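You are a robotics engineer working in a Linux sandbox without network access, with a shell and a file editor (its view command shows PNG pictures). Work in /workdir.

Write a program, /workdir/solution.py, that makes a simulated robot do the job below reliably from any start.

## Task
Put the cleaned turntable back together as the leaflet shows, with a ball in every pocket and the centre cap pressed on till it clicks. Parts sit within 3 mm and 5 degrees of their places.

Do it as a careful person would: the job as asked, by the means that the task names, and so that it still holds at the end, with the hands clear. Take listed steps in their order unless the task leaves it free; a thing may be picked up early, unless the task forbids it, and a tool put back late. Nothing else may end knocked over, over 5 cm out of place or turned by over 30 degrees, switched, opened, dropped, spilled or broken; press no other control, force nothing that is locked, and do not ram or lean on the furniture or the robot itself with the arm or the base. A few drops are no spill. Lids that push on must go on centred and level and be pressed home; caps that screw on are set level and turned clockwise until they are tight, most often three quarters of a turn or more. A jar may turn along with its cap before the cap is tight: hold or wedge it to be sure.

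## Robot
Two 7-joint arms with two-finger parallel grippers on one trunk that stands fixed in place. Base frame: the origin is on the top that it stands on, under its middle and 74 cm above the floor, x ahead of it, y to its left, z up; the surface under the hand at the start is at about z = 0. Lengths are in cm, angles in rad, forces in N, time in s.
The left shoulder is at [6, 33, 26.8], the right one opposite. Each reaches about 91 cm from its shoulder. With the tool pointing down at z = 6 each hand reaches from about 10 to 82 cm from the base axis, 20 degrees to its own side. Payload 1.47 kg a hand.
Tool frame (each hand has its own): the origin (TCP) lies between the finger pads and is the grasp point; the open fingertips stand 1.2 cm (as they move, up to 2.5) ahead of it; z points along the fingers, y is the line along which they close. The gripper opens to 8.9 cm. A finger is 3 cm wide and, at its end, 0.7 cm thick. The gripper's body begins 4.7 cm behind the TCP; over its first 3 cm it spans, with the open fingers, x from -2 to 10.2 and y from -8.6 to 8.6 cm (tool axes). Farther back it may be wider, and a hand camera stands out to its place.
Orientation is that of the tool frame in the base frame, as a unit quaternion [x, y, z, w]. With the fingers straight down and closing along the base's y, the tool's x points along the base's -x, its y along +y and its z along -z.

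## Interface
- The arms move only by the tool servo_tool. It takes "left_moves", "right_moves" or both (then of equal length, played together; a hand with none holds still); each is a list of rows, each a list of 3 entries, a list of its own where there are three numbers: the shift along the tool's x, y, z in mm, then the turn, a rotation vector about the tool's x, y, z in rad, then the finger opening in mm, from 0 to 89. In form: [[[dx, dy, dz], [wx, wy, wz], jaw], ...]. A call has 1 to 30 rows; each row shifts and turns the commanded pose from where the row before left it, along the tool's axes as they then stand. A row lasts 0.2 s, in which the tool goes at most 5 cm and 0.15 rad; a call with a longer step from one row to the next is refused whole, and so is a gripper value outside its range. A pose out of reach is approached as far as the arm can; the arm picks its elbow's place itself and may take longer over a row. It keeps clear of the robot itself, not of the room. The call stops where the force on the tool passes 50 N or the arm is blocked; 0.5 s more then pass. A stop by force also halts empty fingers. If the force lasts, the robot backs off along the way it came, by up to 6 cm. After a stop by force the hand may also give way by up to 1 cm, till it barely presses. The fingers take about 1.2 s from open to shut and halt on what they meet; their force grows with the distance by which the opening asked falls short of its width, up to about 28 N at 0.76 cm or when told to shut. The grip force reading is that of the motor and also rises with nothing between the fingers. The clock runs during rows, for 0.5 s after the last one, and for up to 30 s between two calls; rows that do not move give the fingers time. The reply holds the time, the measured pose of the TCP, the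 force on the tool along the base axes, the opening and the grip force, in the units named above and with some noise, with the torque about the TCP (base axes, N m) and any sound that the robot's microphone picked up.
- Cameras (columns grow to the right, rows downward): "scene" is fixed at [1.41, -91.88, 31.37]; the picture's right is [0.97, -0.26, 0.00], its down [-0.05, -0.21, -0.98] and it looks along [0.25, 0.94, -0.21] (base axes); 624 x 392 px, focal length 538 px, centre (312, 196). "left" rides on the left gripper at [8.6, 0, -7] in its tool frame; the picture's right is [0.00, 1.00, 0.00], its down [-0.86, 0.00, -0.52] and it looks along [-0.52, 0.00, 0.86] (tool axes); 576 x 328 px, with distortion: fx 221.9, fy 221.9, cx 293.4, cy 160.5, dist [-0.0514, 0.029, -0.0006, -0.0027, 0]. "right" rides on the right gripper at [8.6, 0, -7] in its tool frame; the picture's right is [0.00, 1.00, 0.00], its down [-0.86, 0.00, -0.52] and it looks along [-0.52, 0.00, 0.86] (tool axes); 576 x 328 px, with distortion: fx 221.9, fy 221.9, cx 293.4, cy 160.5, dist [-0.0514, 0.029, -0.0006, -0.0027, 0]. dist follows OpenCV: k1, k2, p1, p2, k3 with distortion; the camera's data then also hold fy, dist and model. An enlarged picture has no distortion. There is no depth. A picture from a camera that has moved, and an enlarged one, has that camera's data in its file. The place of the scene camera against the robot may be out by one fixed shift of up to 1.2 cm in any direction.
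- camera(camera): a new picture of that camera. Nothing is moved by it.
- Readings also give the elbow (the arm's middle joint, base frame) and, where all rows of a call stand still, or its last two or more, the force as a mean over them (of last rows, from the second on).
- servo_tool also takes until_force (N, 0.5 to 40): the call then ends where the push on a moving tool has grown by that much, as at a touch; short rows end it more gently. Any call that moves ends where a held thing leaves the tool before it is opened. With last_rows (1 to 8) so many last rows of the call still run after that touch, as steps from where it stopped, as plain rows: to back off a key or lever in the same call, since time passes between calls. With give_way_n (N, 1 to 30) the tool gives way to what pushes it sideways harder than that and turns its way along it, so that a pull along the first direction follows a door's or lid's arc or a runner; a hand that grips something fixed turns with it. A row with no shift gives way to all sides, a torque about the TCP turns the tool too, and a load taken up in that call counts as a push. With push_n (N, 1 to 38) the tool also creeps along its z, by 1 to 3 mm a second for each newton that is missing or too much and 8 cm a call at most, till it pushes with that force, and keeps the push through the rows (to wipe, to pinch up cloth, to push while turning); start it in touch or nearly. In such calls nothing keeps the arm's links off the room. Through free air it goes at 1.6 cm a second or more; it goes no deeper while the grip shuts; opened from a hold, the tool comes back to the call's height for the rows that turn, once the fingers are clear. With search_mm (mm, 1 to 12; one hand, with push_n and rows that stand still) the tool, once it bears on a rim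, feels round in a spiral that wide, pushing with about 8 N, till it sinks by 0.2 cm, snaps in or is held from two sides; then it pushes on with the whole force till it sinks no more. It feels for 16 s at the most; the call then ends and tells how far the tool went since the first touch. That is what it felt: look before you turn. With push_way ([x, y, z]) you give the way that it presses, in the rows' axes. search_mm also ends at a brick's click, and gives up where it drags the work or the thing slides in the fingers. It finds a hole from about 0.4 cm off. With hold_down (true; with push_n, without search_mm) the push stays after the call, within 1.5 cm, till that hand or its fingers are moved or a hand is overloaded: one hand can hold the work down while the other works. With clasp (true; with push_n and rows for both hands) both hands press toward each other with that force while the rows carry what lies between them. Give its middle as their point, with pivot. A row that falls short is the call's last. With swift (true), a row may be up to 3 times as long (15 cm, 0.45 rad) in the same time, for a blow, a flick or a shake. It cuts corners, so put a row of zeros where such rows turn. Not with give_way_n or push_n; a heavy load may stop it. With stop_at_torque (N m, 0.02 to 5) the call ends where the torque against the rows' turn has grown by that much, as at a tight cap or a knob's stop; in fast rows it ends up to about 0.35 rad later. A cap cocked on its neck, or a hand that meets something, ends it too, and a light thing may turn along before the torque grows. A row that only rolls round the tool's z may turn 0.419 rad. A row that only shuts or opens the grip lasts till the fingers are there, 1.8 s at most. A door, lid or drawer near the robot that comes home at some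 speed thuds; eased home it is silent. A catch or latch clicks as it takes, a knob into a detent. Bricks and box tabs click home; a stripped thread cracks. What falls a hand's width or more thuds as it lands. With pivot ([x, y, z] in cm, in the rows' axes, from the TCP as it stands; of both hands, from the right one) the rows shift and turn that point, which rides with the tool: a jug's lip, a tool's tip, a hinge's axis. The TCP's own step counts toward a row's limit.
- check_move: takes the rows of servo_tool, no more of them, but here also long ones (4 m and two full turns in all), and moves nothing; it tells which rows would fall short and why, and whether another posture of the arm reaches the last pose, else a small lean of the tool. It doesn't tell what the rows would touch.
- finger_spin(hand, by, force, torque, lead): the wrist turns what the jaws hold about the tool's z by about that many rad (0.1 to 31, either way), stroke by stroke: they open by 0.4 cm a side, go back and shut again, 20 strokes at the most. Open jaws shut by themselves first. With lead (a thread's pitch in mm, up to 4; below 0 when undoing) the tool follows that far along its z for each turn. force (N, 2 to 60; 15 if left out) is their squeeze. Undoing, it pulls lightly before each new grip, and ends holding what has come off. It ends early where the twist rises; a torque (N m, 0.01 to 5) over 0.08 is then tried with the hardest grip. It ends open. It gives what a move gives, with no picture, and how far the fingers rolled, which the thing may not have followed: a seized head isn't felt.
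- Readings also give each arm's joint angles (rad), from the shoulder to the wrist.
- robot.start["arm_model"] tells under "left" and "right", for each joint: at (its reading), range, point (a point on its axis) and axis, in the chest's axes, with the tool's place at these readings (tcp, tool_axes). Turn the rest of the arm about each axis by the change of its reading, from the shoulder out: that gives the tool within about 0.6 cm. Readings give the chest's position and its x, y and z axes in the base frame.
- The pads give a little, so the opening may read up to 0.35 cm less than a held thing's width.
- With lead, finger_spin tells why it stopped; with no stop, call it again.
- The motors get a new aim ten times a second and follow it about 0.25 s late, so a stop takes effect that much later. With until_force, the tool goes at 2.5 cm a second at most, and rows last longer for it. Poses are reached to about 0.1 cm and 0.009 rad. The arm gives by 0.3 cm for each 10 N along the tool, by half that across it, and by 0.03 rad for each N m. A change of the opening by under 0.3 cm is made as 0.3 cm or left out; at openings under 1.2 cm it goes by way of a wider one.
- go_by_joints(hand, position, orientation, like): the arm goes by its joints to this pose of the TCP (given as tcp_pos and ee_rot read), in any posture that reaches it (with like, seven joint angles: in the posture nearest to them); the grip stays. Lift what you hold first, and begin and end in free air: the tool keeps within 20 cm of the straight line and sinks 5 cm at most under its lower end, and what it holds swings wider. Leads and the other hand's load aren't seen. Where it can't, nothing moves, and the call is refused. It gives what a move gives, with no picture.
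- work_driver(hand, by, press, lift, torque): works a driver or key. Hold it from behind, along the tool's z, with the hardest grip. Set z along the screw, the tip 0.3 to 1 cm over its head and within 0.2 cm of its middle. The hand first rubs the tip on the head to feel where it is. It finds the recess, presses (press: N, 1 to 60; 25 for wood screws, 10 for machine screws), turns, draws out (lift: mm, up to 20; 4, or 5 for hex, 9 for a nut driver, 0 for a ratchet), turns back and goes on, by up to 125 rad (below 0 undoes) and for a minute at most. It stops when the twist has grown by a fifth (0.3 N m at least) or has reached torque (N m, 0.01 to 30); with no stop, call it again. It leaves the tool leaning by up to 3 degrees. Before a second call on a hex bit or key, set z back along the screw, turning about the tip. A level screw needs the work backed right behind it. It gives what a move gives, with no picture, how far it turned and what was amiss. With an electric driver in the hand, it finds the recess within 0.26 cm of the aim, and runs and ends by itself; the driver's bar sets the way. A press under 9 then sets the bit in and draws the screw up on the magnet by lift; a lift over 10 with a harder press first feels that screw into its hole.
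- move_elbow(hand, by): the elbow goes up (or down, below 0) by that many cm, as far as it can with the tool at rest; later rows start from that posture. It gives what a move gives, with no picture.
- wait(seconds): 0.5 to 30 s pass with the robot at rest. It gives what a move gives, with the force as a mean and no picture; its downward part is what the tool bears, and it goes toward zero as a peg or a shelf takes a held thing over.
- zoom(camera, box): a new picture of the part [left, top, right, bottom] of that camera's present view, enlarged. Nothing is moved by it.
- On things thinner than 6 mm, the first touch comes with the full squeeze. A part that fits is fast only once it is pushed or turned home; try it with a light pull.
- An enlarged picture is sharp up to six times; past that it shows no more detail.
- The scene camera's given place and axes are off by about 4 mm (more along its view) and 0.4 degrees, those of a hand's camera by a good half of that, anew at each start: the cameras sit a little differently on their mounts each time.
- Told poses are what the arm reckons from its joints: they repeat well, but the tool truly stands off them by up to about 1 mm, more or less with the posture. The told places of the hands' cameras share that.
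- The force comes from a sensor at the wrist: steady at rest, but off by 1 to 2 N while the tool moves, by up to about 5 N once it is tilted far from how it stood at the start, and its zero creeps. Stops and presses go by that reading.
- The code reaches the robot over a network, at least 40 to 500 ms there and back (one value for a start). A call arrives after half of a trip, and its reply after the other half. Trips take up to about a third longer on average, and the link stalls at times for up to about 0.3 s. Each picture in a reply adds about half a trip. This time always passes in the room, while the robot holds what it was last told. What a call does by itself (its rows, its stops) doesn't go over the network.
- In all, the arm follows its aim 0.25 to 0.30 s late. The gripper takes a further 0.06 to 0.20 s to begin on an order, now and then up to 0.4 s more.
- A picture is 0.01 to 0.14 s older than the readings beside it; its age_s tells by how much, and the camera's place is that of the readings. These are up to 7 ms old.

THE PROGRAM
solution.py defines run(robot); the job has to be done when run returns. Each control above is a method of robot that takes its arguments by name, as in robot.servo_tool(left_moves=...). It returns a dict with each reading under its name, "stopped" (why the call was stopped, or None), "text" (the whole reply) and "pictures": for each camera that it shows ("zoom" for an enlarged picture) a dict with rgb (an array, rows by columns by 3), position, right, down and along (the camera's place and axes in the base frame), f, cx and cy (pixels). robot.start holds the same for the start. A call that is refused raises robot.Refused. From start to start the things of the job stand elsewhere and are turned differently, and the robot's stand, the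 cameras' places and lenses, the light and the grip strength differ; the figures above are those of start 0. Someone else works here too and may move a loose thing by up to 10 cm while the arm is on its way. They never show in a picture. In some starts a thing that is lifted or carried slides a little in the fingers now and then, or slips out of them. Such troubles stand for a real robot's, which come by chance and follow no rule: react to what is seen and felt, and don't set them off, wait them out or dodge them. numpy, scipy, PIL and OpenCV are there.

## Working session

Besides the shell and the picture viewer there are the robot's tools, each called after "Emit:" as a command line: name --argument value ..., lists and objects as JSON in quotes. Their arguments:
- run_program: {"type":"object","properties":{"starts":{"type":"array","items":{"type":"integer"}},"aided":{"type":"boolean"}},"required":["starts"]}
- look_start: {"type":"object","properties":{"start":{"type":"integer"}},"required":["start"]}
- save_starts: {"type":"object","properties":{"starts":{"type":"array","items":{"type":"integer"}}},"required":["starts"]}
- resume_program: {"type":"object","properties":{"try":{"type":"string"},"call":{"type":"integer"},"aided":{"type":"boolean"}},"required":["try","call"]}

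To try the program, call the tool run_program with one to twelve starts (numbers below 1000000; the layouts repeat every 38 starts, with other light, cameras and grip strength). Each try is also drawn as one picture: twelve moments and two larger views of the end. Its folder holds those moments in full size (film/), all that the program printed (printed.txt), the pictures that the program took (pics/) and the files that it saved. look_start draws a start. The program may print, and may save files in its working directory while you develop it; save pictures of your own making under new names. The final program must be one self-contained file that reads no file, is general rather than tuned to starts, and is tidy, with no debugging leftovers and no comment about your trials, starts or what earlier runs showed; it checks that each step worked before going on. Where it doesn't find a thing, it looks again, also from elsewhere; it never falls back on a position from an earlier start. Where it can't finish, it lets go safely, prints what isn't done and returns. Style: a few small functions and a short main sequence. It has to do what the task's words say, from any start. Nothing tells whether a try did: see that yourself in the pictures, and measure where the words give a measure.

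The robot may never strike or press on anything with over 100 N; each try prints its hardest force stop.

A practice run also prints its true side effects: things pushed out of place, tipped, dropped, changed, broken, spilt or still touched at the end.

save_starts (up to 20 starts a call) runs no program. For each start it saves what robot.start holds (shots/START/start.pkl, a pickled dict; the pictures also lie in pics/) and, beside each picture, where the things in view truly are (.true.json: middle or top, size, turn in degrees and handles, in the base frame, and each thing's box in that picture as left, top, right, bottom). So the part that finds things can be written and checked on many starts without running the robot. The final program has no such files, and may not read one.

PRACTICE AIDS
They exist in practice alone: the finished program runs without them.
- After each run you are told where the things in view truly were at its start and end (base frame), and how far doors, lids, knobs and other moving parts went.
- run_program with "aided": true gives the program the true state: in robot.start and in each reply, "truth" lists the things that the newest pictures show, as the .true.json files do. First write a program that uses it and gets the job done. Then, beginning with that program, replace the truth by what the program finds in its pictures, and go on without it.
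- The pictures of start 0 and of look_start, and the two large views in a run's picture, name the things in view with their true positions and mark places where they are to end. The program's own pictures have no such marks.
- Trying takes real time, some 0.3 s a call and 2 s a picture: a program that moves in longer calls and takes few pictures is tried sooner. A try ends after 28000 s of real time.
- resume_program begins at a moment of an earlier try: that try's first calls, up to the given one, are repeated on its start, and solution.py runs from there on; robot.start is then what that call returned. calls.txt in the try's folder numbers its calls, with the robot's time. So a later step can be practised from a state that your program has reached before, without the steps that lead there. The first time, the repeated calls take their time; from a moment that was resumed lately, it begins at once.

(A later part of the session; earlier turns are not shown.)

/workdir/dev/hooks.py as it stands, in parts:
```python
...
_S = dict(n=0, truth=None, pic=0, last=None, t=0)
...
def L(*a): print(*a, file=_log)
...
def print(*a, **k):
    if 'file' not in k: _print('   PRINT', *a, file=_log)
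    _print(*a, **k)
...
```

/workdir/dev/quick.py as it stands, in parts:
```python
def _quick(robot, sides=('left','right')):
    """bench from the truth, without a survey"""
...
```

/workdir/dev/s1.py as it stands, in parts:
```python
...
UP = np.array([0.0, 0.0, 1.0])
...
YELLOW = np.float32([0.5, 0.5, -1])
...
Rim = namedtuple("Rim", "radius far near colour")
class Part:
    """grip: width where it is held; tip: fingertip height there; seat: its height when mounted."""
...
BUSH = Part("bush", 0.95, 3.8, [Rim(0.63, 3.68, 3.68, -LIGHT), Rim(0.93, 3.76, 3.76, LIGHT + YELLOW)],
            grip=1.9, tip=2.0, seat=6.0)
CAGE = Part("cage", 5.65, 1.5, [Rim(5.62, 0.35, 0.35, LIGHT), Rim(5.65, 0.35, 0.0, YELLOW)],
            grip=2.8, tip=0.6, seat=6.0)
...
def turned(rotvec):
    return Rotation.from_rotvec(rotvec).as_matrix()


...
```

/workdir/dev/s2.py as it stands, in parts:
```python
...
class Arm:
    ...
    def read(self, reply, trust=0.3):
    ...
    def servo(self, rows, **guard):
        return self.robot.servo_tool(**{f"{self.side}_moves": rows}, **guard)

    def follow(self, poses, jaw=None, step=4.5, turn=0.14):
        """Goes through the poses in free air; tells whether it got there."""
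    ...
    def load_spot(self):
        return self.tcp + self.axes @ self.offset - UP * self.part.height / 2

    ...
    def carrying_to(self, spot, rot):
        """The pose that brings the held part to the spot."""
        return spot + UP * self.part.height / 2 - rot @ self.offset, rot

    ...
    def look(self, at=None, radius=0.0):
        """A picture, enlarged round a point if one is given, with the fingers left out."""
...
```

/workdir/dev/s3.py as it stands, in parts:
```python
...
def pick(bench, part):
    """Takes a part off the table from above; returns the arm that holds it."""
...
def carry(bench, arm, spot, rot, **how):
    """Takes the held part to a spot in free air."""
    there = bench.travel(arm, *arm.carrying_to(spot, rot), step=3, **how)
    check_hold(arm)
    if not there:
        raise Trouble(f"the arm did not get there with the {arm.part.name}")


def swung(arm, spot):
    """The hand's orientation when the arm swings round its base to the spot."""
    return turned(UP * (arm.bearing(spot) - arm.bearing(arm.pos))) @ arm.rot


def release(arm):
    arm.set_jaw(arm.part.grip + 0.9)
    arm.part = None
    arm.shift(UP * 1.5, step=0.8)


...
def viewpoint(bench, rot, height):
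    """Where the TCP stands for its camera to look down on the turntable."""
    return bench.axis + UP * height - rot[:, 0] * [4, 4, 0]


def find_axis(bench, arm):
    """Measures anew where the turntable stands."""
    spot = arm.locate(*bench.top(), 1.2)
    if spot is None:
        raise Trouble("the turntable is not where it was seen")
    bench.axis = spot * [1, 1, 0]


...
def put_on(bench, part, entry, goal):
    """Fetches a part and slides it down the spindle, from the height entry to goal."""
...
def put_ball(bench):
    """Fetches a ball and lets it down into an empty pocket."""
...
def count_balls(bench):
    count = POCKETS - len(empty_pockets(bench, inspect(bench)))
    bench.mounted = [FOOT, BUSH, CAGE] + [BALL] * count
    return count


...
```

```bash
cd /workdir/dev && cat hooks.py quick.py x1.py mk.sh; ls /workdir/runs
```

```text
# ======================= development hooks (not part of the final program) =======================
import pickle, sys, traceback, time as _time
np.set_printoptions(precision=2, suppress=True, linewidth=200)
_log = open("log.txt", "w", buffering=1)
_NAME = {FOOT:'turntable foot',BUSH:'brass bush',CAGE:'ball cage',BALL:'steel ball',RACE:'top race',PLATTER:'turntable platter',CAP:'centre cap'}
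_S = dict(n=0, truth=None, pic=0, last=None, t=0)
_KNOWN = {'stopped','text','time_s','pictures','truth','chest position','chest axes'}
def L(*a): print(*a, file=_log)
def _who():
    f = sys._getframe(2); out = []
    while f and f.f_code.co_name not in ('run', '_run'):
        out.append(f.f_code.co_name); f = f.f_back
    return '<'.join(n for n in out if n not in ('servo', 'call', '<lambda>'))[:60]
class _Proxy:
    def __init__(s, r): s._r = r; s.start = r.start; s.Refused = r.Refused
    def __getattr__(s, name):
        def call(**k):
            _S['n'] += 1
            try: r = getattr(s._r, name)(**k)
            except s.Refused as e: L(_S['n'], name, 'REFUSED', e, _who()); raise
            if r.get('truth'): _S['truth'] = r['truth']
            if name in ('camera', 'zoom'):
                _S['pic'] += 1; p = list(r['pictures'].values())[0]; _S['last'] = (p, k['camera'])
                L(_S['n'], name, k['camera'], 'pic', _S['pic'], _who())
            elif name == 'check_move':
                if 'short' in r['text']: L(_S['n'], 'check', r['text'][:230])
            else:
                h = k.get('hand') or ('left' if 'left_moves' in k else 'right'); _S['t'] = r['time_s']; _S['state'] = {a: b for a, b in r.items() if a not in ('pictures', 'truth')}
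                extra = {a: b for a, b in r.items() if a not in _KNOWN and not a.startswith(('left', 'right'))}
                L(_S['n'], f"t={r['time_s']}", h[0], r[h+'_tcp_pos'], 'F', r[h+'_wrist_force'], 'w', r[h+'_width'], 'g', r[h+'_grip_force'], _who(),
                  *(['M', r[h+'_moment'], 'q', r[h+'_joint angles']] if 'platter' in _who() else []), (r['stopped'] or '').replace('the force on the tool changed by as much as was asked','TOUCH').split('; the commanded')[0], extra or '')
            return r
        return call
def _true(part, spot):
    T = [t for t in (_S['truth'] or []) if t['name'] == _NAME.get(part)]
    if not T: return ''
    t = min(T, key=lambda t: apart(np.array(t['centre']), spot))
    return f"TRUE d={(np.array(t['centre']) - spot)[:2]} z={t['foot_top_z'][0]} tilt={t['tilt']}"
def _keep(view, tag, **more):
    p, h = _S['last']; name = f"v{_S['pic']:03d}_{tag}"
    pickle.dump(dict({a: b for a, b in p.items() if a != 'rgb'}, jpg=cv2.imencode('.png', p['rgb'])[1], origin=view.origin, axes=view.axes, blank=np.packbits(np.isnan(view.image[..., 0])), truth=_S['truth'], state=_S.get('state'), hand=h, **more), open(name + '.pkl', 'wb'))
    return name
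_recognise, _fit_rim = recognise, fit_rim
def fit_rim(view, rim, spot):
    _S['fit'] = _fit_rim(view, rim, spot); return _S['fit']
_likeness = likeness
def likeness(views, part, grid, *a):
    _S['score'] = _likeness(views, part, grid, *a); return _S['score']
def recognise(view, part, guess, slack):
    out = _recognise(view, part, guess, slack); spot, radius, share = _S['fit']
    name = _keep(view, part.name.split()[-1], guess=guess, slack=slack, part=part.name)
    L('   SEE' if out is not None else '   MISS', part.name, spot, 'off', (spot - guess)[:2], f"dr={radius - part.rims[0].radius:.3f} q={share:.2f} s={_S['score'].max():.2f}", _true(part, spot), 'z0', round(guess[2], 2))
    im = _S['last'][0]['rgb'][..., ::-1].copy(); im[np.isnan(view.image[..., 0])] //= 2
    for u in view.pixels(spot + spokes(40) * radius + UP * part.rims[0].far): cv2.circle(im, tuple(int(v) for v in u), 1, (0, 255, 0) if out is not None else (0, 0, 255), -1)
    cv2.imwrite(name + '.jpg', im)
    return out
_has_ball = has_ball
def has_ball(view, spot):
    if _S.get('kept') != _S['pic']:
        _S['kept'] = _S['pic']; _S['spots'] = []; cv2.imwrite(f"v{_S['pic']:03d}_pockets.jpg", _S['last'][0]['rgb'][..., ::-1])
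    out = _has_ball(view, spot); _S['spots'].append((spot, out))
    if len(_S['spots']) == 8: _keep(view, 'pockets', spots=_S['spots']); L('   POCKETS', ''.join('o' if b else '.' for _, b in _S['spots']))
    return out
_note = Bench.note
def _note2(s, views):
    _note(s, views); L('   SURVEY', s.axis, [(p.name.split()[-1], tuple(map(float, v[:2]))) for p, v in s.loose])
    cv2.imwrite(f"map{s.surveys}.jpg", cv2.applyColorMap((np.maximum(s.heights(), -2) * 8 + 16).astype(np.uint8), cv2.COLORMAP_JET)[::-1, ::-1])
Bench.note = _note2
_mount_error = mount_error
def mount_error(*a):
    x = _mount_error(*a); L('   FIX', x[:3], np.degrees(x[3:])); return x
_print = print
def print(*a, **k):
    if 'file' not in k: _print('   PRINT', *a, file=_log)
    _print(*a, **k)
_run = run
def run(robot):
    try: _run(_Proxy(robot))
    except BaseException: L(traceback.format_exc()); print(traceback.format_exc()[-400:])
    L('END', _S['t'], 'calls', _S['n'], 'pics', _S['pic'])

def _quick(robot, sides=('left','right')):
    """bench from the truth, without a survey"""
    warnings.simplefilter("ignore", RuntimeWarning)
    bench = Bench(robot)
    for arm in bench.arms: arm.shift(UP * (36 - arm.pos[2]))
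    T = list(robot.start['truth'])
    for arm in sorted(bench.arms, key=lambda arm: -arm.pos[1] * np.sign(arm.base[1])):
        arm.settle_posture(*parking(arm)); arm.parked = True
    for t in T:
        c = np.array(t['centre']) * [1, 1, 0]
        for part, name in _NAME.items():
            if name == t['name']:
                if part is FOOT: bench.axis = c
                else: bench.loose.append((part, c))
        if t['name'] == 'leaflet':
            g = bench.grid; bench.clutter = np.where((abs(g[..., 1] - c[1]) < 22) & (g[..., 0] > c[0] - 10.3), np.minimum(27, 1.5 + 1.4 * (g[..., 0] - c[0] + 10.3)), 0)
    for arm in bench.arms:
        if arm.side in sides: calibrate(bench, arm)
    bench.arms.sort(key=lambda a: a.side not in sides)
    for arm in bench.arms:
        if arm.side not in sides: arm.strain = lambda *a: 99
    return bench

SPINDLE = Part("spindle", 0.6, 0.1, [Rim(0.57, 0, 0, -YELLOW)], seat=10.45)
def _run(robot):
    bench = _quick(robot, ['right'])
    put_on(bench, BUSH, 10.6, 6.0); bench.mounted.append(BUSH)
    arm = inspect(bench); find_axis(bench, arm); arm.locate(SPINDLE, bench.axis + UP * 10.45, 1)
    arm = pick(bench, CAGE); rot = swung(arm, bench.axis)
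    carry(bench, arm, viewpoint(bench, rot, 12.6), rot); find_axis(bench, arm); A = bench.axis
    carry(bench, arm, A + UP * 12 - rot[:, 0] * [6.5, 6.5, 0], rot); arm.locate(SPINDLE, A + UP * 10.45, 1); measure_load(arm, arm)
    arm.follow([arm.carrying_to(A + UP * 12, rot)], step=2)
    X, Y = rot[:, 0] * [1, 1, 0], rot[:, 1]
    for off in (0 * X, .1 * X, -.1 * X, .1 * Y, -.18 * Y, .18 * X):
        arm.follow([arm.carrying_to(A + off + UP * 10.1, rot)], step=.5); f0 = arm.force; out = []
        for i in range(9):
            arm.pos = arm.pos - UP * .15; arm.read(arm.servo([[list(map(float, rot.T @ -UP * 1.5)), [0, 0, 0], 0]]), trust=0)
            d = arm.load_spot() - A; f = arm.force - f0
            out.append(f'z{d[2]:.2f}({d@X:.2f},{d@Y:.2f}) F({f@X:.1f},{f@Y:.1f},{f[2]:.1f})')
            if f[2] > 6: break
        L('   OFF', round(off @ X, 2), round(off @ Y, 2), ' '.join(out[1::2] + out[-1:]))
        arm.follow([arm.carrying_to(A + off + UP * 10.2, rot)], step=.2); arm.look(A + UP * 10, 7); L('   AFTER', _true(CAGE, A), _true(BUSH, A))
    arm.follow([arm.carrying_to(A + UP * 10.2, rot)], step=.2)
    arm.feel(-UP * .8, 3, step=.08); release(arm); arm.look(); L('   DROPPED', _true(CAGE, A))
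    bench.mounted.append(CAGE); arm = inspect(bench); arm.locate(SPINDLE, A + UP * 10.45, 1)
    for _ in range(3): put_ball(bench); count_balls(bench)
#!/bin/bash
cd /workdir/dev
if [ "$1" = final ]; then cat s1.py s2.py s3.py > ../solution.py; else cat s1.py s2.py s3.py hooks.py $@ > ../solution.py; fi
python3 -m py_compile ../solution.py && wc -l ../solution.py
002_start1
004_start0
005_start0
006_start0
007_start0
008_start1
009_start2
009_start5
010_start0
010_start11
010_start14
010_start17
010_start22
010_start24
010_start27
010_start28
010_start3
010_start36
010_start6
010_start8
011_start0
012_start0
012_start2
012_start9
```

```bash
cd /workdir && ls; ls start0 start0/pics; ls runs/012_start2 runs/011_start0 | head -100; cat shots/0/pics/000_scene.true.json | head -c 5000
```

```text
__pycache__
a.png
b.png
base.py
dev
e1.py
e2.py
e3.py
e4.py
e5.py
e6.py
e7.py
kin.py
lay.png
lay.py
mont.py
pics
runs
shots
solution.py
start0
t.py
tab.py
util.py
vis.py
start0:
pics

start0/pics:
000_left.json
000_left.png
000_right.json
000_right.png
000_scene.json
000_scene.png
runs/011_start0:
calls.txt
film
film.png
log.txt
map1.jpg
pics
printed.txt
solution.py
v009_foot.jpg
v009_foot.pkl
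v010_foot.jpg
v010_foot.pkl
v011_foot.jpg
v011_foot.pkl
v012_foot.jpg
v012_foot.pkl
v013_foot.jpg
v013_foot.pkl
v014_foot.jpg
v014_foot.pkl
v015_foot.jpg
v015_foot.pkl
v016_foot.jpg
v016_foot.pkl
v017_foot.jpg
v017_foot.pkl
v018_foot.jpg
v018_foot.pkl
v019_bush.jpg
v019_bush.pkl
v020_foot.jpg
v020_foot.pkl
v021_bush.jpg
v021_bush.pkl
v022_bush.jpg
v022_bush.pkl
v023_cage.jpg
v023_cage.pkl
v024_foot.jpg
v024_foot.pkl
v025_cage.jpg
v025_cage.pkl

runs/012_start2:
calls.txt
film
film.png
log.txt
pics
printed.txt
solution.py
v001_foot.jpg
v001_foot.pkl
v002_foot.jpg
v002_foot.pkl
v003_foot.jpg
v003_foot.pkl
v004_foot.jpg
v004_foot.pkl
v005_foot.jpg
v005_foot.pkl
v006_bush.jpg
v006_bush.pkl
v007_foot.jpg
v007_foot.pkl
v008_bush.jpg
v008_bush.pkl
v009_foot.jpg
v009_foot.pkl
v010_spindle.jpg
v010_spindle.pkl
v011_cage.jpg
v011_cage.pkl
v012_foot.jpg
v012_foot.pkl
v013_spindle.jpg
v013_spindle.pkl
v014_cage.jpg
v014_cage.pkl
v022_spindle.jpg
v022_spindle.pkl
v023_ball.jpg
v023_ball.pkl
v024_cage.jpg
v024_cage.pkl
{"time_s": 0.0, "things": [{"name": "brass bush", "centre": [13.5, -14.4, 1.9], "size": [1.9, 1.9, 3.8], "yaw": -151.0, "tilt": 0, "foot_top_z": [0.0, 3.8], "box": [259, 267, 266, 295]}, {"name": "ball cage", "centre": [25.7, -36.4, 0.7], "size": [11.3, 11.3, 1.5], "yaw": 119.0, "tilt": 0, "foot_top_z": [0.0, 1.5], "box": [342, 327, 437, 377]}, {"name": "steel ball", "centre": [36.5, -23.6, 0.8], "size": [1.6, 1.6, 1.6], "yaw": -98.0, "tilt": 0, "foot_top_z": [0.0, 1.6], "box": [419, 290, 430, 301]}, {"name": "steel ball", "centre": [50.3, -30.9, 0.8], "size": [1.6, 1.6, 1.6], "yaw": -175.0, "tilt": 0, "foot_top_z": [0.0, 1.6], "box": [532, 300, 545, 312]}, {"name": "steel ball", "centre": [45.9, -20.1, 0.8], "size": [1.6, 1.6, 1.6], "yaw": 18.0, "tilt": 0, "foot_top_z":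 [0.0, 1.6], "box": [464, 276, 475, 287]}, {"name": "steel ball", "centre": [49.2, -6.8, 0.8], "size": [1.6, 1.6, 1.6], "yaw": 15.0, "tilt": 0, "foot_top_z": [0.0, 1.6], "box": [443, 250, 452, 258]}, {"name": "steel ball", "centre": [49.1, -25.2, 0.8], "size": [1.6, 1.6, 1.6], "yaw": 95.0, "tilt": 0, "foot_top_z": [0.0, 1.6], "box": [501, 286, 513, 297]}, {"name": "steel ball", "centre": [32.8, -25.4, 0.8], "size": [1.6, 1.6, 1.6], "yaw": -85.0, "tilt": 0, "foot_top_z": [0.0, 1.6], "box": [401, 297, 412, 309]}, {"name": "steel ball", "centre": [48.7, -16.3, 0.8], "size": [1.6, 1.6, 1.6], "yaw": -133.0, "tilt": 0, "foot_top_z": [0.0, 1.6], "box": [468, 267, 478, 277]}, {"name": "steel ball", "centre": [20.5, -9.4, 0.8], "size": [1.6, 1.6, 1.6], "yaw": 110.0, "tilt": 0, "foot_top_z": [0.0, 1.6], "box": [292, 268, 301, 278]}, {"name": "top race", "centre": [43.7, 5.3, 0.9], "size": [10.8, 10.8, 1.8], "yaw": -107.0, "tilt": 0, "foot_top_z": [0.0, 1.8], "box": [387, 231, 421, 247]}, {"name": "turntable platter", "centre": [22.9, 10.5, 1.5], "size": [20.0, 20.0, 3.0], "yaw": 14.0, "tilt": 0, "foot_top_z": [0.0, 3.0], "box": [257, 215, 337, 247]}, {"name": "centre cap", "centre": [19.0, -19.9, 0.6], "size": [2.8, 2.8, 1.1], "yaw": 165.0, "tilt": 0, "foot_top_z": [0.0, 1.1], "box": [293, 293, 312, 307]}, {"name": "ball holder", "centre": [42.1, -38.5, 0.7], "size": [17.5, 9.0, 1.4], "yaw": -90.0, "tilt": 0, "foot_top_z": [0.0, 1.4], "box": [452, 301, 606, 386]}, {"name": "leaflet", "centre": [63.5, -13.0, 13.3], "size": [42.0, 19.3, 26.5], "yaw": -90.0, "tilt": 0, "foot_top_z": [0.0, 26.5], "box": [434, 106, 624, 317]}, {"name": "turntable foot", "centre": [33.6, -13.0, 5.3], "size": [15.0, 15.0, 10.6], "yaw": -90.0, "tilt": 0, "foot_top_z": [0.0, 10.6], "box": [334, 214, 426, 293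]}]}
```

View /workdir/start0/pics/000_scene.png

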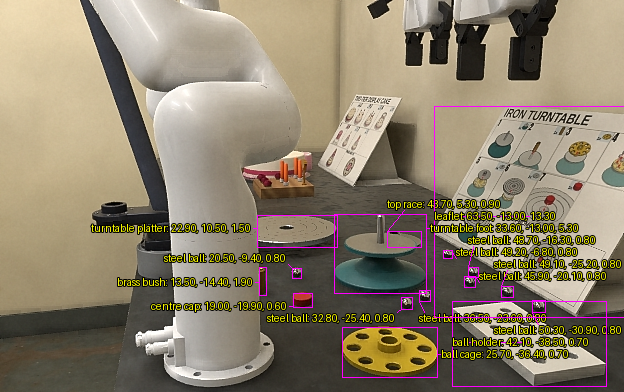

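```bash
cd /workdir && ls runs/002_start1 runs/002_start1/pics runs/004_start0 runs/004_start0/pics pics | head -80; cat runs/012_start2/log.txt | tail -60 | cut -c1-260
```

```text
pics:

runs/002_start1:
pics

runs/002_start1/pics:
000_left.json
000_left.png
000_right.json
000_right.png
000_scene.json
000_scene.png

runs/004_start0:
bush.pkl
bush.png
bushz.pkl
bushz.png
cage.pkl
cage.png
cagez.pkl
cagez.png
calls.txt
cap.pkl
cap.png
capz.pkl
capz.png
film
film.png
foot.pkl
foot.png
footz.pkl
footz.png
leaf.pkl
leaf.png
leafz.pkl
leafz.png
leafz0.pkl
leafz0.png
leafz1.pkl
leafz1.png
leafz2.pkl
leafz2.png
leafz3.pkl
leafz3.png
pics
platter.pkl
platter.png
platterz.pkl
platterz.png
printed.txt
race.pkl
race.png
racez.pkl
racez.png
solution.py

runs/004_start0/pics:
000_left.json
000_left.png
000_right.json
000_right.png
000_scene.json
000_scene.png
005_right.json
005_right.png
006_zoom.json
006_zoom.png
007_zoom.json
007_zoom.png
008_zoom.json
008_zoom.png
009_zoom.json
009_zoom.png
010_zoom.json
010_zoom.png
013_right.json
013_right.png
014_zoom.json
014_zoom.png
   OFF 0.0 -0.18 z9.85(-0.02,-0.05) F(0.4,-0.8,1.3) z9.57(-0.01,-0.03) F(-0.3,-1.0,1.7) z9.56(-0.01,-0.03) F(-3.0,-0.9,7.3) z9.56(-0.01,-0.03) F(-3.0,-0.9,7.3)
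89 t=120.4 r [28.39, 11.61, 13.31] F [0.4, -3.2, -2.0] w 2.73 g 27.8 follow  
90 zoom right pic 19 look
   AFTER TRUE d=[0.14 0.19] z=10.0 tilt=0 TRUE d=[0.14 0.09] z=6.5 tilt=0
91 t=121.6 r [28.42, 11.62, 13.31] F [-2.2, -6.7, -0.1] w 2.73 g 27.8 follow  
92 t=122.6 r [28.41, 11.62, 13.18] F [-3.0, -7.8, 1.6] w 2.73 g 27.7   
93 t=123.5 r [28.4, 11.62, 13.07] F [-2.9, -7.3, 1.6] w 2.73 g 28.2   
94 t=124.4 r [28.41, 11.62, 12.95] F [-2.9, -7.6, 1.9] w 2.73 g 27.8   
95 t=125.3 r [28.38, 11.65, 12.83] F [-3.4, -8.7, 4.1] w 2.73 g 27.8   
96 t=126.3 r [28.38, 11.65, 12.83] F [-3.9, -10.0, 6.6] w 2.73 g 28.1   
   OFF 0.17 -0.0 z9.81(-0.02,-0.03) F(-0.8,-0.4,1.7) z9.57(0.00,-0.06) F(-2.3,-0.2,4.2) z9.57(0.00,-0.05) F(-3.6,-0.0,6.7)
97 t=128.0 r [28.41, 11.62, 13.23] F [-2.1, -5.4, -2.9] w 2.73 g 27.9 follow  
98 zoom right pic 20 look
   AFTER TRUE d=[0.14 0.19] z=9.9 tilt=1 TRUE d=[0.14 0.09] z=6.4 tilt=1
99 t=129.2 r [28.38, 11.61, 13.38] F [-0.2, -4.8, -2.4] w 2.73 g 27.9 follow  
100 t=130.6 r [28.38, 11.61, 13.39] F [-1.7, -4.7, 0.6] w 2.73 g 28.5 feel stopped in row 4 (right hand): TOUCH {'stopped in row 4 (right hand)': "the force on the tool changed by as much as was asked; the commanded pose now lies on the row's line, as far alon
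101 t=132.2 r [28.4, 11.61, 13.38] F [0.1, -0.7, -0.3] w 3.72 g 0.1 set_jaw<release  
102 t=133.3 r [28.35, 11.8, 14.9] F [0.3, -0.2, -0.1] w 3.72 g 0.0 follow<shift<release  
103 camera right pic 21 look
   DROPPED TRUE d=[0.14 0.09] z=9.5 tilt=1
104 t=135.9 r [26.68, 8.5, 18.99] F [0.0, -0.1, -0.4] w 7.0 g 0.0 follow<travel<inspect  
105 zoom right pic 22 look<locate
   SEE spindle [28.44 11.97 10.45] off [-0.01 -0.05] dr=-0.103 q=1.00 s=0.63  z0 10.45
107 t=140.7 r [52.89, -25.98, 8.93] F [-0.1, -0.2, -0.4] w 2.99 g 0.2 follow<hover_over<pick<put_ball  
108 zoom right pic 23 look<locate<look_closely<pick<put_ball
   SEE ball [ 52.64 -26.04   0.  ] off [-0.16  0.06] dr=-0.006 q=0.81 s=0.50 TRUE d=[ 0.16 -0.06] z=0.0 tilt=0 z0 0.0
109 t=141.9 r [52.68, -25.91, 4.84] F [0.3, -0.2, 0.0] w 2.99 g 0.0 follow<pick<put_ball  
110 t=143.7 r [52.74, -25.95, 2.85] F [0.1, -0.5, -0.2] w 2.99 g 0.0 feel<pick<put_ball  
111 t=145.2 r [52.76, -25.96, 2.87] F [-0.2, -0.5, 0.0] w 1.61 g 28.0 set_jaw<pick<put_ball  
112 t=146.5 r [52.69, -26.01, 5.41] F [-0.2, -0.6, -0.3] w 1.61 g 28.1 follow<shift<pick<put_ball  
113 t=152.1 r [26.62, 8.53, 17.81] F [-0.2, -0.9, -0.5] w 1.61 g 27.7 follow<travel<carry<put_ball  
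114 zoom right pic 24 look<locate<find_axis<empty_pockets<put_ball
   MISS cage [28.58 12.24  6.  ] off [0.13 0.23] dr=-0.029 q=0.38 s=0.32 TRUE d=[ 0.02 -0.14] z=9.5 tilt=1 z0 6.0
Traceback (most recent call last):
  File "solution.py", line 988, in run
    try: _run(_Proxy(robot))
         ~~~~^^^^^^^^^^^^^^^
  File "solution.py", line 1037, in _run
    for _ in range(3): put_ball(bench); count_balls(bench)
                       ~~~~~~~~^^^^^^^
  File "solution.py", line 769, in put_ball
    for spot, flip, tilt in itertools.product(empty_pockets(bench, arm), (0, np.pi), (0, 0.2)):
                                              ~~~~~~~~~~~~~^^^^^^^^^^^^
  File "solution.py", line 746, in empty_pockets
    find_axis(bench, arm)
    ~~~~~~~~~^^^^^^^^^^^^
  File "solution.py", line 686, in find_axis
    raise Trouble("the turntable is not where it was seen")
<run_path>.Trouble: the turntable is not where it was seen

   PRINT ools.product(empty_pockets(bench, arm), (0, np.pi), (0, 0.2)):
                                              ~~~~~~~~~~~~~^^^^^^^^^^^^
  File "solution.py", line 746, in empty_pockets
    find_axis(bench, arm)
    ~~~~~~~~~^^^^^^^^^^^^
  File "solution.py", line 686, in find_axis
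    raise Trouble("the turntable is not where it was seen")
<run_path>.Trouble: the turntable is not where it was seen

END 152.1 calls 114 pics 24
```

```bash
cd /workdir && python3 -c "
import cv2, numpy as np
ims=[cv2.imread(f'runs/004_start0/leafz{i}.png') for i in range(4)]
print([i.shape for i in ims])
h=min(i.shape[0] for i in ims); w=min(i.shape[1] for i in ims)
ims=[i[:h,:w] for i in ims]
cv2.imwrite('a.png', np.vstack([np.hstack(ims[:2]),np.hstack(ims[2:])]))
"; grep -n "OFF\|AFTER" runs/012_start2/log.txt | cut -c1-250
```

```text
[(326, 576, 3), (326, 576, 3), (326, 576, 3), (326, 576, 3)]
66:   OFF 0.0 0.0 z9.88(0.01,-0.02) F(-0.0,-0.2,-0.1) z9.55(-0.04,-0.01) F(-0.9,0.1,2.0) z9.55(-0.04,-0.01) F(-3.5,0.5,7.6) z9.55(-0.04,-0.01) F(-3.5,0.5,7.6)
69:   AFTER TRUE d=[0.14 0.09] z=10.2 tilt=0 TRUE d=[ 0.14 -0.01] z=6.6 tilt=0
77:   OFF 0.1 -0.0 z9.85(-0.01,-0.02) F(-0.2,-0.9,0.9) z9.59(-0.01,-0.03) F(-2.4,0.0,4.2) z9.58(-0.01,-0.03) F(-5.8,0.3,10.9) z9.58(-0.01,-0.03) F(-5.8,0.3,10.9)
80:   AFTER TRUE d=[0.14 0.19] z=10.0 tilt=0 TRUE d=[0.14 0.09] z=6.5 tilt=0
88:   OFF -0.1 0.0 z9.86(-0.03,-0.03) F(0.6,-0.3,0.2) z9.59(-0.03,-0.02) F(0.3,-0.3,1.1) z9.58(-0.01,-0.04) F(-2.6,-0.0,8.3) z9.58(-0.01,-0.04) F(-2.6,-0.0,8.3)
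91:   AFTER TRUE d=[0.14 0.09] z=10.2 tilt=0 TRUE d=[ 0.14 -0.01] z=6.6 tilt=0
99:   OFF -0.0 0.1 z9.88(-0.03,0.00) F(-1.8,-0.4,1.8) z9.58(-0.01,-0.01) F(-2.2,-0.5,1.9) z9.58(-0.00,-0.01) F(-5.4,-0.3,8.1) z9.58(-0.00,-0.01) F(-5.4,-0.3,8.1)
102:   AFTER TRUE d=[0.24 0.09] z=10.0 tilt=0 TRUE d=[ 0.14 -0.01] z=6.5 tilt=0
110:   OFF 0.0 -0.18 z9.85(-0.02,-0.05) F(0.4,-0.8,1.3) z9.57(-0.01,-0.03) F(-0.3,-1.0,1.7) z9.56(-0.01,-0.03) F(-3.0,-0.9,7.3) z9.56(-0.01,-0.03) F(-3.0,-0.9,7.3)
113:   AFTER TRUE d=[0.14 0.19] z=10.0 tilt=0 TRUE d=[0.14 0.09] z=6.5 tilt=0
120:   OFF 0.17 -0.0 z9.81(-0.02,-0.03) F(-0.8,-0.4,1.7) z9.57(0.00,-0.06) F(-2.3,-0.2,4.2) z9.57(0.00,-0.05) F(-3.6,-0.0,6.7)
123:   AFTER TRUE d=[0.14 0.19] z=9.9 tilt=1 TRUE d=[0.14 0.09] z=6.4 tilt=1
```

View /workdir/a.png

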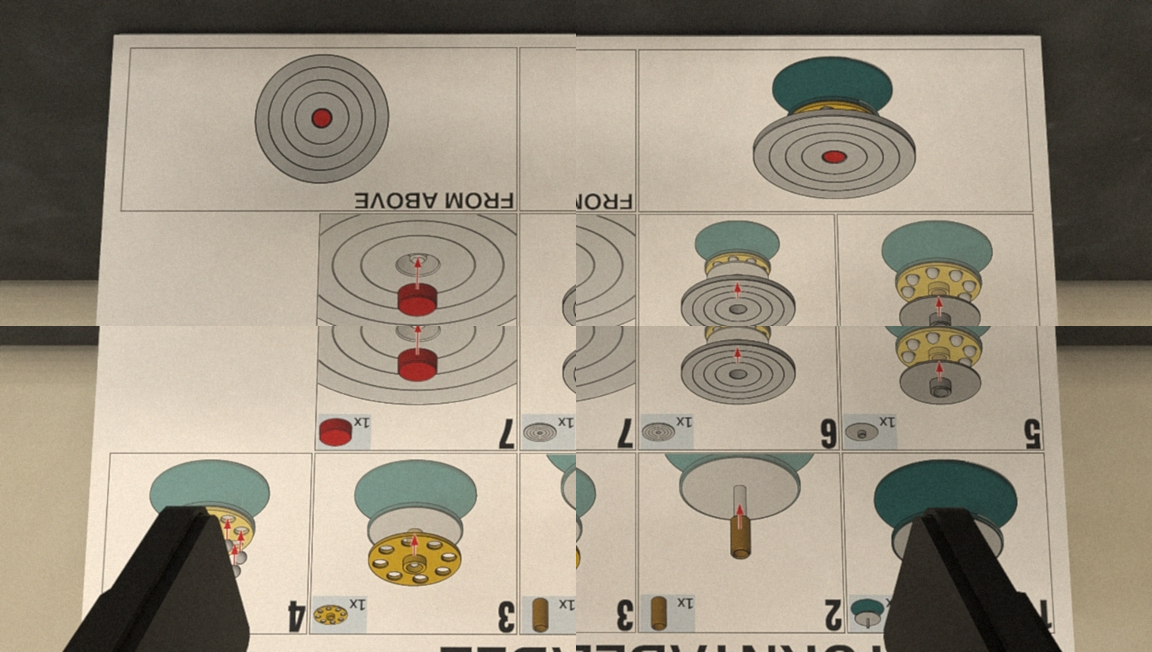

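```bash
cd /workdir/dev && cat > x2.py <<'EOF'

SPINDLE = Part("spindle", 0.6, 0.1, [Rim(0.57, 0, 0, -YELLOW)], seat=10.45)
def _yaws():
    return [(t['name'].split()[-1], t['yaw'], t['tilt'], t['foot_top_z'][0], t['centre'][:2]) for t in _S['truth'] if t['name'] in ('brass bush', 'ball cage', 'top race', 'turntable foot')]
_ml = measure_load
def measure_load(a, w):
    try: _ml(a, w)
    except Trouble: pass
def _profile(bench, part, goal):
    arm = pick(bench, part); rot = swung(arm, bench.axis)
    carry(bench, arm, viewpoint(bench, rot, 12.6), rot); find_axis(bench, arm); A = bench.axis
    measure_load(arm, arm)
    arm.follow([arm.carrying_to(A + UP * 12, rot)], step=2)
    X, Y = rot[:, 0] * [1, 1, 0], rot[:, 1]
    arm.follow([arm.carrying_to(A + UP * 10.1, rot)], step=.5); f0 = arm.force; m0 = np.array(arm.reply[arm.side + '_moment']); out = []
    arm.look(); L('   YAWS', _yaws())
    for i in range(30):
        arm.pos = arm.pos - UP * .2; arm.read(arm.servo([[list(map(float, rot.T @ -UP * 2)), [0, 0, 0], 0]]), trust=0)
        d = arm.load_spot() - A; f = arm.force - f0; m = np.array(arm.reply[arm.side + '_moment']) - m0
        L(f'      P z{d[2]:.2f}({d@X:.2f},{d@Y:.2f}) F({f@X:.1f},{f@Y:.1f},{f[2]:.1f}) M({m@X:.2f},{m@Y:.2f},{m[2]:.2f})')
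        if f[2] > 34 or d[2] < goal + .05: break
    arm.look(); L('   YAWS', _yaws())
    if d[2] > goal + .3:
        for w in (.1, .1, .1, .1, -.1, -.1):
            arm.read(arm.servo([[[0, 0, 0], [0, 0, w], 0]]), trust=0); arm.rot = arm.rot @ turned([0, 0, w])
            d = arm.load_spot() - A; f = arm.force - f0; m = np.array(arm.reply[arm.side + '_moment']) - m0
            L(f'      T z{d[2]:.2f}({d@X:.2f},{d@Y:.2f}) F({f@X:.1f},{f@Y:.1f},{f[2]:.1f}) M({m@X:.2f},{m@Y:.2f},{m[2]:.2f})')
        arm.look(); L('   YAWS', _yaws())
    arm.read(arm.reply, trust=1)
    release(arm); arm.look(); L('   DROPPED', _yaws())
    bench.mounted.append(part)
def _run(robot):
    bench = _quick(robot, ['right'])
    put_on(bench, BUSH, 10.6, 6.0); bench.mounted.append(BUSH)
    _profile(bench, CAGE, 6.0)
    for _ in range(8): put_ball(bench); count_balls(bench)
EOF
./mk.sh quick.py x2.py
```

```text
1049 ../solution.py
```

Emit:
run_program --starts '[2,0,5]' --aided true

```text
start 2: the program ran to its end; ended at 111 s after 77 calls; force stops 0; side effects: tt ball0 is still touched; picture: runs/013_start2/film.png
truly, at the start (base frame, cm): brass bush middle [40.1, 19.2, 1.9], turned -141.0 degrees; ball cage middle [19.6, -20.7, 0.7], turned 179.0 degrees; steel ball middle [52.8, -26.1, 0.8], turned -116.0 degrees; steel ball middle [41.5, 1.1, 0.8], turned -93.0 degrees; steel ball middle [59.3, -16.5, 0.8], turned 28.0 degrees; steel ball middle [41.5, -26.8, 0.8], turned 66.0 degrees; steel ball middle [10.8, 6.6, 0.8], turned -133.0 degrees; steel ball middle [38.8, 6.6, 0.8], turned 22.0 degrees; steel ball middle [45.8, -15.8, 0.8], turned 6.0 degrees; steel ball middle [58.3, -20.4, 0.8], turned 160.0 degrees; top race middle [37.0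, 27.8, 0.9], turned -95.0 degrees; turntable platter middle [32.6, 49.4, 1.5], turned 16.0 degrees; centre cap middle [27.6, -9.4, 0.6], turned 85.0 degrees; turntable foot middle [28.6, 12.0, 5.3], turned -90.0 degrees; leaflet middle [57.4, 12.2, 13.3], turned -88.0 degrees; ball holder middle [37.1, -13.5, 0.7], turned -90.0 degrees
truly, at the end (base frame, cm): brass bush middle [28.6, 12.0, 7.9], turned -143.0 degrees; ball cage middle [28.6, 12.0, 9.3], turned -174.0 degrees; steel ball middle [26.6, 8.5, 15.9], turned -61.0 degrees; steel ball middle [41.5, 1.1, 0.8], turned -93.0 degrees; steel ball middle [59.3, -16.5, 0.8], turned 28.0 degrees; steel ball middle [41.5, -26.8, 0.8], turned 66.0 degrees; steel ball middle [10.8, 6.6, 0.8], turned -133.0 degrees; steel ball middle [38.8, 6.6, 0.8], turned 22.0 degrees; steel ball middle [45.8, -15.8, 0.8], turned 6.0 degrees; steel ball middle [58.3, -20.4, 0.8], turned 160.0 degrees; top race middle [37.0, 27.8, 0.9], turned -95.0 degrees; turntable platter middle [32.6, 49.4, 1.5], turned 16.0 degrees; centre cap middle [27.6, -9.4, 0.6], turned 85.0 degrees; turntable foot middle [28.6, 12.0, 5.3], turned -90.0 degrees; ball holder middle [37.1, -13.5, 0.7], turned -90.0 degrees; leaflet middle [57.4, 12.2, 13.3], turned -88.0 degrees
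ools.product(empty_pockets(bench, arm), (0, np.pi), (0, 0.2)):
                                              ~~~~~~~~~~~~~^^^^^^^^^^^^
  File "solution.py", line 746, in empty_pockets
    find_axis(bench, arm)
    ~~~~~~~~~^^^^^^^^^^^^
  File "solution.py", line 686, in find_axis
    raise Trouble("the turntable is not where it was seen")
<run_path>.Trouble: the turntable is not where it was seen

start 0: the program ran to its end; ended at 121 s after 76 calls; force stops 0; side effects: tt ball0 is still touched; picture: runs/013_start0/film.png
truly, at the start (base frame, cm): brass bush middle [13.5, -14.4, 1.9], turned -151.0 degrees; ball cage middle [25.7, -36.4, 0.7], turned 119.0 degrees; steel ball middle [36.5, -23.6, 0.8], turned -98.0 degrees; steel ball middle [50.3, -30.9, 0.8], turned -175.0 degrees; steel ball middle [45.9, -20.1, 0.8], turned 18.0 degrees; steel ball middle [49.2, -6.8, 0.8], turned 15.0 degrees; steel ball middle [49.1, -25.2, 0.8], turned 95.0 degrees; steel ball middle [32.8, -25.4, 0.8], turned -85.0 degrees; steel ball middle [48.7, -16.3, 0.8], turned -133.0 degrees; steel ball middle [20.5, -9.4, 0.8], turned 110.0 degrees; top race middle [43.7, 5.3, 0.9], turned -107.0 degrees; turntable platter middle [22.9, 10.5, 1.5], turned 14.0 degrees; centre cap middle [19.0, -19.9, 0.6], turned 165.0 degrees; ball holder middle [42.1, -38.5, 0.7], turned -90.0 degrees; leaflet middle [63.5, -13.0, 13.3], turned -90.0 degrees; turntable foot middle [33.6, -13.0, 5.3], turned -90.0 degrees
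truly, at the end (base frame, cm): brass bush middle [33.6, -13.0, 7.9], turned 157.0 degrees; ball cage middle [33.7, -13.0, 9.3], turned 157.0 degrees; steel ball middle [30.4, -10.5, 15.7], turned -79.0 degrees; steel ball middle [50.3, -30.9, 0.8], turned -175.0 degrees; steel ball middle [45.9, -20.1, 0.8], turned 18.0 degrees; steel ball middle [49.2, -6.8, 0.8], turned 15.0 degrees; steel ball middle [49.1, -25.2, 0.8], turned 95.0 degrees; steel ball middle [32.8, -25.4, 0.8], turned -85.0 degrees; steel ball middle [48.7, -16.3, 0.8], turned -133.0 degrees; steel ball middle [20.5, -9.4, 0.8], turned 110.0 degrees; top race middle [43.7, 5.3, 0.9], turned -107.0 degrees; turntable platter middle [22.9, 10.5, 1.5], turned 14.0 degrees; centre cap middle [19.0, -19.9, 0.6], turned 165.0 degrees; turntable foot middle [33.6, -13.0, 5.3], turned -90.0 degrees; heart topper middle [36.8, 53.3, 5.4], turned -90.0 degrees; cake candle middle [31.6, 53.3, 5.0], turned -90.0 degrees
ools.product(empty_pockets(bench, arm), (0, np.pi), (0, 0.2)):
                                              ~~~~~~~~~~~~~^^^^^^^^^^^^
  File "solution.py", line 746, in empty_pockets
    find_axis(bench, arm)
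    ~~~~~~~~~^^^^^^^^^^^^
  File "solution.py", line 686, in find_axis
    raise Trouble("the turntable is not where it was seen")
<run_path>.Trouble: the turntable is not where it was seen

start 5: the program ran to its end; ended at 57 s after 35 calls; force stops 0; side effects: none; picture: runs/013_start5/film.png
truly, at the start (base frame, cm): brass bush middle [16.2, 6.0, 1.9], turned -97.0 degrees; ball cage middle [25.1, -26.5, 0.7], turned 175.0 degrees; steel ball middle [18.8, 10.6, 0.8], turned 72.0 degrees; steel ball middle [24.6, -13.2, 0.8], turned -159.0 degrees; steel ball middle [50.2, -29.7, 0.8], turned 63.0 degrees; steel ball middle [30.7, -14.1, 0.8], turned 87.0 degrees; steel ball middle [47.0, -7.3, 0.8], turned 62.0 degrees; steel ball middle [41.7, -31.1, 0.8], turned 110.0 degrees; steel ball middle [28.5, -4.8, 0.8], turned 144.0 degrees; steel ball middle [35.0, -6.2, 0.8], turned -68.0 degrees; top race middle [34.0, 22.2, 0.9], turned -92.0 degrees; turntable platter middle [30.0, 42.3, 1.5], turned 175.0 degrees; centre cap middle [24.4, -8.5, 0.6], turned 90.0 degrees; turntable foot middle [33.6, 7.0, 5.3], turned -90.0 degrees; ball holder middle [42.1, -18.5, 0.7], turned -90.0 degrees; leaflet middle [62.5, 10.1, 13.3], turned -91.0 degrees
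truly, at the end (base frame, cm): ball cage middle [18.2, -23.8, 0.7], turned 175.0 degrees; steel ball middle [18.8, 10.6, 0.8], turned 72.0 degrees; steel ball middle [24.6, -13.2, 0.8], turned -159.0 degrees; steel ball middle [50.2, -29.7, 0.8], turned 63.0 degrees; steel ball middle [30.7, -14.1, 0.8], turned 87.0 degrees; steel ball middle [47.0, -7.3, 0.8], turned 62.0 degrees; steel ball middle [41.7, -31.1, 0.8], turned 110.0 degrees; steel ball middle [28.5, -4.8, 0.8], turned 144.0 degrees; steel ball middle [35.0, -6.2, 0.8], turned -68.0 degrees; top race middle [34.0, 22.2, 0.9], turned -92.0 degrees; turntable platter middle [30.0, 42.3, 1.5], turned 175.0 degrees; centre cap middle [24.4, -8.5, 0.6], turned 90.0 degrees; ball holder middle [42.1, -18.5, 0.7], turned -90.0 degrees; heart topper middle [36.8, 73.3, 5.4], turned -90.0 degrees; cake candle middle [31.6, 73.3, 5.0], turned -90.0 degrees; turntable foot middle [33.6, 7.0, 5.3], turned -90.0 degrees
rofile(bench, CAGE, 6.0)
    ~~~~~~~~^^^^^^^^^^^^^^^^^^
  File "solution.py", line 1023, in _profile
    arm = pick(bench, part); rot = swung(arm, bench.axis)
  File "solution.py", line 636, in pick
    check_hold(arm)
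    ~~~~~~~~~~^^^^^
  File "solution.py", line 622, in check_hold
    raise Trouble(f"the {arm.part.name} is not in the fingers")
<run_path>.Trouble: the cage is not in the fingers
```

```bash
cd /workdir && for s in 2 0; do grep "  P z\|  T z\|YAWS\|DROPPED" runs/013_start$s/log.txt | cut -c1-230; echo; done; tail -22 runs/013_start5/log.txt | head -12 | cut -c1-200
```

```text
   YAWS [('bush', -133.0, 0, 6.0, [28.6, 12.0]), ('cage', -160.0, 0, 10.0, [28.6, 12.1]), ('race', -95.0, 0, 0.0, [37.0, 27.8]), ('foot', -90.0, 0, 0.0, [28.6, 12.0])]
      P z9.90(-0.06,-0.06) F(0.2,-0.1,0.3) M(-0.01,-0.03,0.01)
      P z9.62(-0.04,-0.06) F(0.1,-0.2,0.4) M(-0.04,-0.02,0.01)
      P z9.58(-0.05,-0.04) F(-1.0,-0.2,3.1) M(-0.07,-0.04,0.00)
      P z9.58(-0.04,-0.04) F(-3.2,-0.5,7.3) M(-0.08,-0.09,0.01)
      P z9.58(-0.04,-0.04) F(-5.4,-0.5,11.6) M(-0.07,-0.15,0.00)
      P z9.55(0.03,-0.02) F(-5.9,-0.7,13.9) M(-0.12,-0.17,-0.01)
      P z9.28(0.03,-0.02) F(-3.9,0.1,11.8) M(-0.05,-0.15,0.00)
      P z9.28(0.03,-0.02) F(-6.7,0.0,17.1) M(-0.04,-0.17,0.00)
      P z9.23(0.04,-0.01) F(-6.9,-0.3,18.1) M(-0.05,-0.21,0.00)
      P z9.09(0.07,0.01) F(-7.9,0.1,20.7) M(-0.02,-0.19,0.00)
      P z8.97(0.11,-0.02) F(-8.8,-0.3,23.0) M(-0.04,-0.25,0.01)
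      P z8.95(0.11,-0.02) F(-8.5,-1.0,25.6) M(-0.05,-0.22,-0.01)
      P z8.70(0.09,0.01) F(-9.9,-0.6,25.6) M(-0.05,-0.14,0.00)
      P z8.70(0.08,0.01) F(-13.3,-0.6,30.4) M(-0.05,-0.21,0.00)
      P z8.70(0.08,0.01) F(-15.4,-0.8,34.5) M(-0.05,-0.30,0.00)
   YAWS [('bush', -132.0, 0, 6.0, [28.6, 12.1]), ('cage', -162.0, 11, 7.2, [28.7, 12.1]), ('race', -95.0, 0, 0.0, [37.0, 27.8]), ('foot', -90.0, 0, 0.0, [28.6, 12.0])]
      T z8.46(0.09,0.02) F(-14.5,-0.5,30.3) M(0.17,-0.14,0.12)
      T z8.43(0.08,0.03) F(-12.0,-1.7,29.3) M(0.22,-0.22,0.12)
      T z8.45(0.09,0.02) F(-13.8,-3.3,30.4) M(0.25,-0.15,0.11)
      T z8.41(0.10,-0.02) F(-12.1,-4.3,28.9) M(0.08,-0.21,0.09)
      T z8.39(0.09,-0.00) F(-12.8,-3.8,28.2) M(-0.21,-0.15,-0.13)
      T z8.39(0.11,-0.02) F(-12.6,-3.3,28.2) M(-0.22,-0.13,-0.11)
   YAWS [('bush', -142.0, 1, 6.0, [28.6, 12.1]), ('cage', -173.0, 11, 7.1, [28.6, 12.1]), ('race', -95.0, 0, 0.0, [37.0, 27.8]), ('foot', -90.0, 0, 0.0, [28.6, 12.0])]
   DROPPED [('bush', -143.0, 0, 6.0, [28.6, 12.0]), ('cage', -174.0, 9, 7.3, [28.6, 12.0]), ('race', -95.0, 0, 0.0, [37.0, 27.8]), ('foot', -90.0, 0, 0.0, [28.6, 12.0])]

   YAWS [('bush', 175.0, 0, 6.0, [33.6, -13.0]), ('cage', 165.0, 0, 10.1, [33.7, -12.9]), ('race', -107.0, 0, 0.0, [43.7, 5.3]), ('foot', -90.0, 0, 0.0, [33.6, -13.0])]
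      P z9.89(-0.07,0.08) F(0.5,-0.1,-0.1) M(-0.01,-0.08,0.00)
      P z9.70(-0.06,0.06) F(0.4,0.0,-0.4) M(0.01,-0.06,0.00)
      P z9.57(-0.04,0.09) F(-0.6,-0.0,1.8) M(-0.00,-0.03,-0.01)
      P z9.57(-0.03,0.10) F(-2.1,-0.2,5.9) M(0.00,-0.07,0.00)
      P z9.44(0.00,0.08) F(-1.6,-0.2,5.4) M(0.00,-0.02,0.00)
      P z9.26(0.02,0.10) F(-4.4,-0.3,9.4) M(-0.01,-0.08,0.00)
      P z9.19(0.06,0.05) F(-4.4,-0.5,11.4) M(0.03,-0.09,-0.03)
      P z9.03(0.06,0.02) F(-3.3,0.1,12.3) M(0.00,-0.11,0.00)
      P z8.83(0.05,0.02) F(-4.2,0.3,13.5) M(0.00,-0.11,-0.01)
      P z8.79(0.06,0.03) F(-6.8,-1.5,17.9) M(0.04,-0.14,-0.04)
      P z8.76(0.08,0.07) F(-8.0,-0.3,22.9) M(0.00,-0.17,-0.08)
      P z8.69(0.09,0.04) F(-9.8,-0.1,26.4) M(0.02,-0.18,-0.02)
      P z8.69(0.09,0.03) F(-12.5,-0.3,32.0) M(0.02,-0.20,-0.01)
      P z8.68(0.09,0.03) F(-15.2,-0.4,37.5) M(0.03,-0.23,0.01)
   YAWS [('bush', 175.0, 0, 6.0, [33.6, -12.9]), ('cage', 169.0, 11, 7.3, [33.7, -12.9]), ('race', -107.0, 0, 0.0, [43.7, 5.3]), ('foot', -90.0, 0, 0.0, [33.6, -13.0])]
      T z8.68(0.08,0.08) F(-14.9,-1.6,37.8) M(0.03,-0.26,0.17)
      T z8.65(0.12,0.08) F(-15.3,-4.3,38.0) M(0.15,-0.20,0.16)
      T z8.65(0.11,0.06) F(-17.0,-6.5,39.2) M(0.22,-0.21,0.15)
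      T z8.64(0.10,0.07) F(-14.3,-7.8,35.6) M(0.19,-0.16,0.16)
      T z8.45(0.09,0.07) F(-14.8,-6.2,33.5) M(0.07,-0.12,0.03)
      T z8.43(0.08,0.04) F(-14.2,-5.3,33.2) M(-0.06,-0.18,-0.18)
   YAWS [('bush', 157.0, 0, 6.0, [33.7, -13.0]), ('cage', 157.0, 11, 7.1, [33.7, -12.9]), ('race', -107.0, 0, 0.0, [43.7, 5.3]), ('foot', -90.0, 0, 0.0, [33.6, -13.0])]
   DROPPED [('bush', 157.0, 0, 6.0, [33.6, -13.0]), ('cage', 157.0, 10, 7.3, [33.7, -13.0]), ('race', -107.0, 0, 0.0, [43.7, 5.3]), ('foot', -90.0, 0, 0.0, [33.6, -13.0])]

    ~~~~~~~~^^^^^^^^^^^^^^^^^^
  File "solution.py", line 1023, in _profile
    arm = pick(bench, part); rot = swung(arm, bench.axis)
  File "solution.py", line 636, in pick
    check_hold(arm)
    ~~~~~~~~~~^^^^^
  File "solution.py", line 622, in check_hold
    raise Trouble(f"the {arm.part.name} is not in the fingers")
<run_path>.Trouble: the cage is not in the fingers

   PRINT rofile(bench, CAGE, 6.0)
    ~~~~~~~~^^^^^^^^^^^^^^^^^^
```

```bash
cd /workdir && ls runs/013_start2/*.jpg runs/013_start2/pics/*.png | tr '\n' ' '; python3 -c "
import cv2, numpy as np, glob
fs=['runs/004_start0/cagez.png','runs/004_start0/bushz.png','runs/004_start0/racez.png','runs/004_start0/capz.png']
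ims=[cv2.imread(f) for f in fs]
print([i.shape for i in ims])
ims=[cv2.copyMakeBorder(i,0,max(0,400-i.shape[0]),0,max(0,576-i.shape[1]),0)[:400,:576] for i in ims]
cv2.imwrite('a.png', np.vstack([np.hstack(ims[:2]),np.hstack(ims[2:])]))
"
```

```text
runs/013_start2/pics/000_left.png runs/013_start2/pics/000_right.png runs/013_start2/pics/000_scene.png runs/013_start2/pics/008_zoom.png runs/013_start2/pics/010_zoom.png runs/013_start2/pics/013_zoom.png runs/013_start2/pics/015_zoom.png runs/013_start2/pics/018_zoom.png runs/013_start2/pics/022_zoom.png runs/013_start2/pics/029_zoom.png runs/013_start2/pics/030_zoom.png runs/013_start2/pics/040_zoom.png runs/013_start2/pics/048_zoom.png runs/013_start2/pics/049_zoom.png runs/013_start2/pics/052_right.png runs/013_start2/pics/071_right.png runs/013_start2/pics/079_right.png runs/013_start2/pics/082_right.png runs/013_start2/pics/086_zoom.png runs/013_start2/pics/094_zoom.png runs/013_start2/v001_foot.jpg runs/013_start2/v002_foot.jpg runs/013_start2/v003_foot.jpg runs/013_start2/v004_foot.jpg runs/013_start2/v005_foot.jpg runs/013_start2/v006_bush.jpg runs/013_start2/v007_foot.jpg runs/013_start2/v008_bush.jpg runs/013_start2/v009_cage.jpg runs/013_start2/v010_foot.jpg runs/013_start2/v011_cage.jpg runs/013_start2/v016_ball.jpg runs/013_start2/v017_cage.jpg [(326, 576, 3), (326, 576, 3), (326, 576, 3), (326, 576, 3)]
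```

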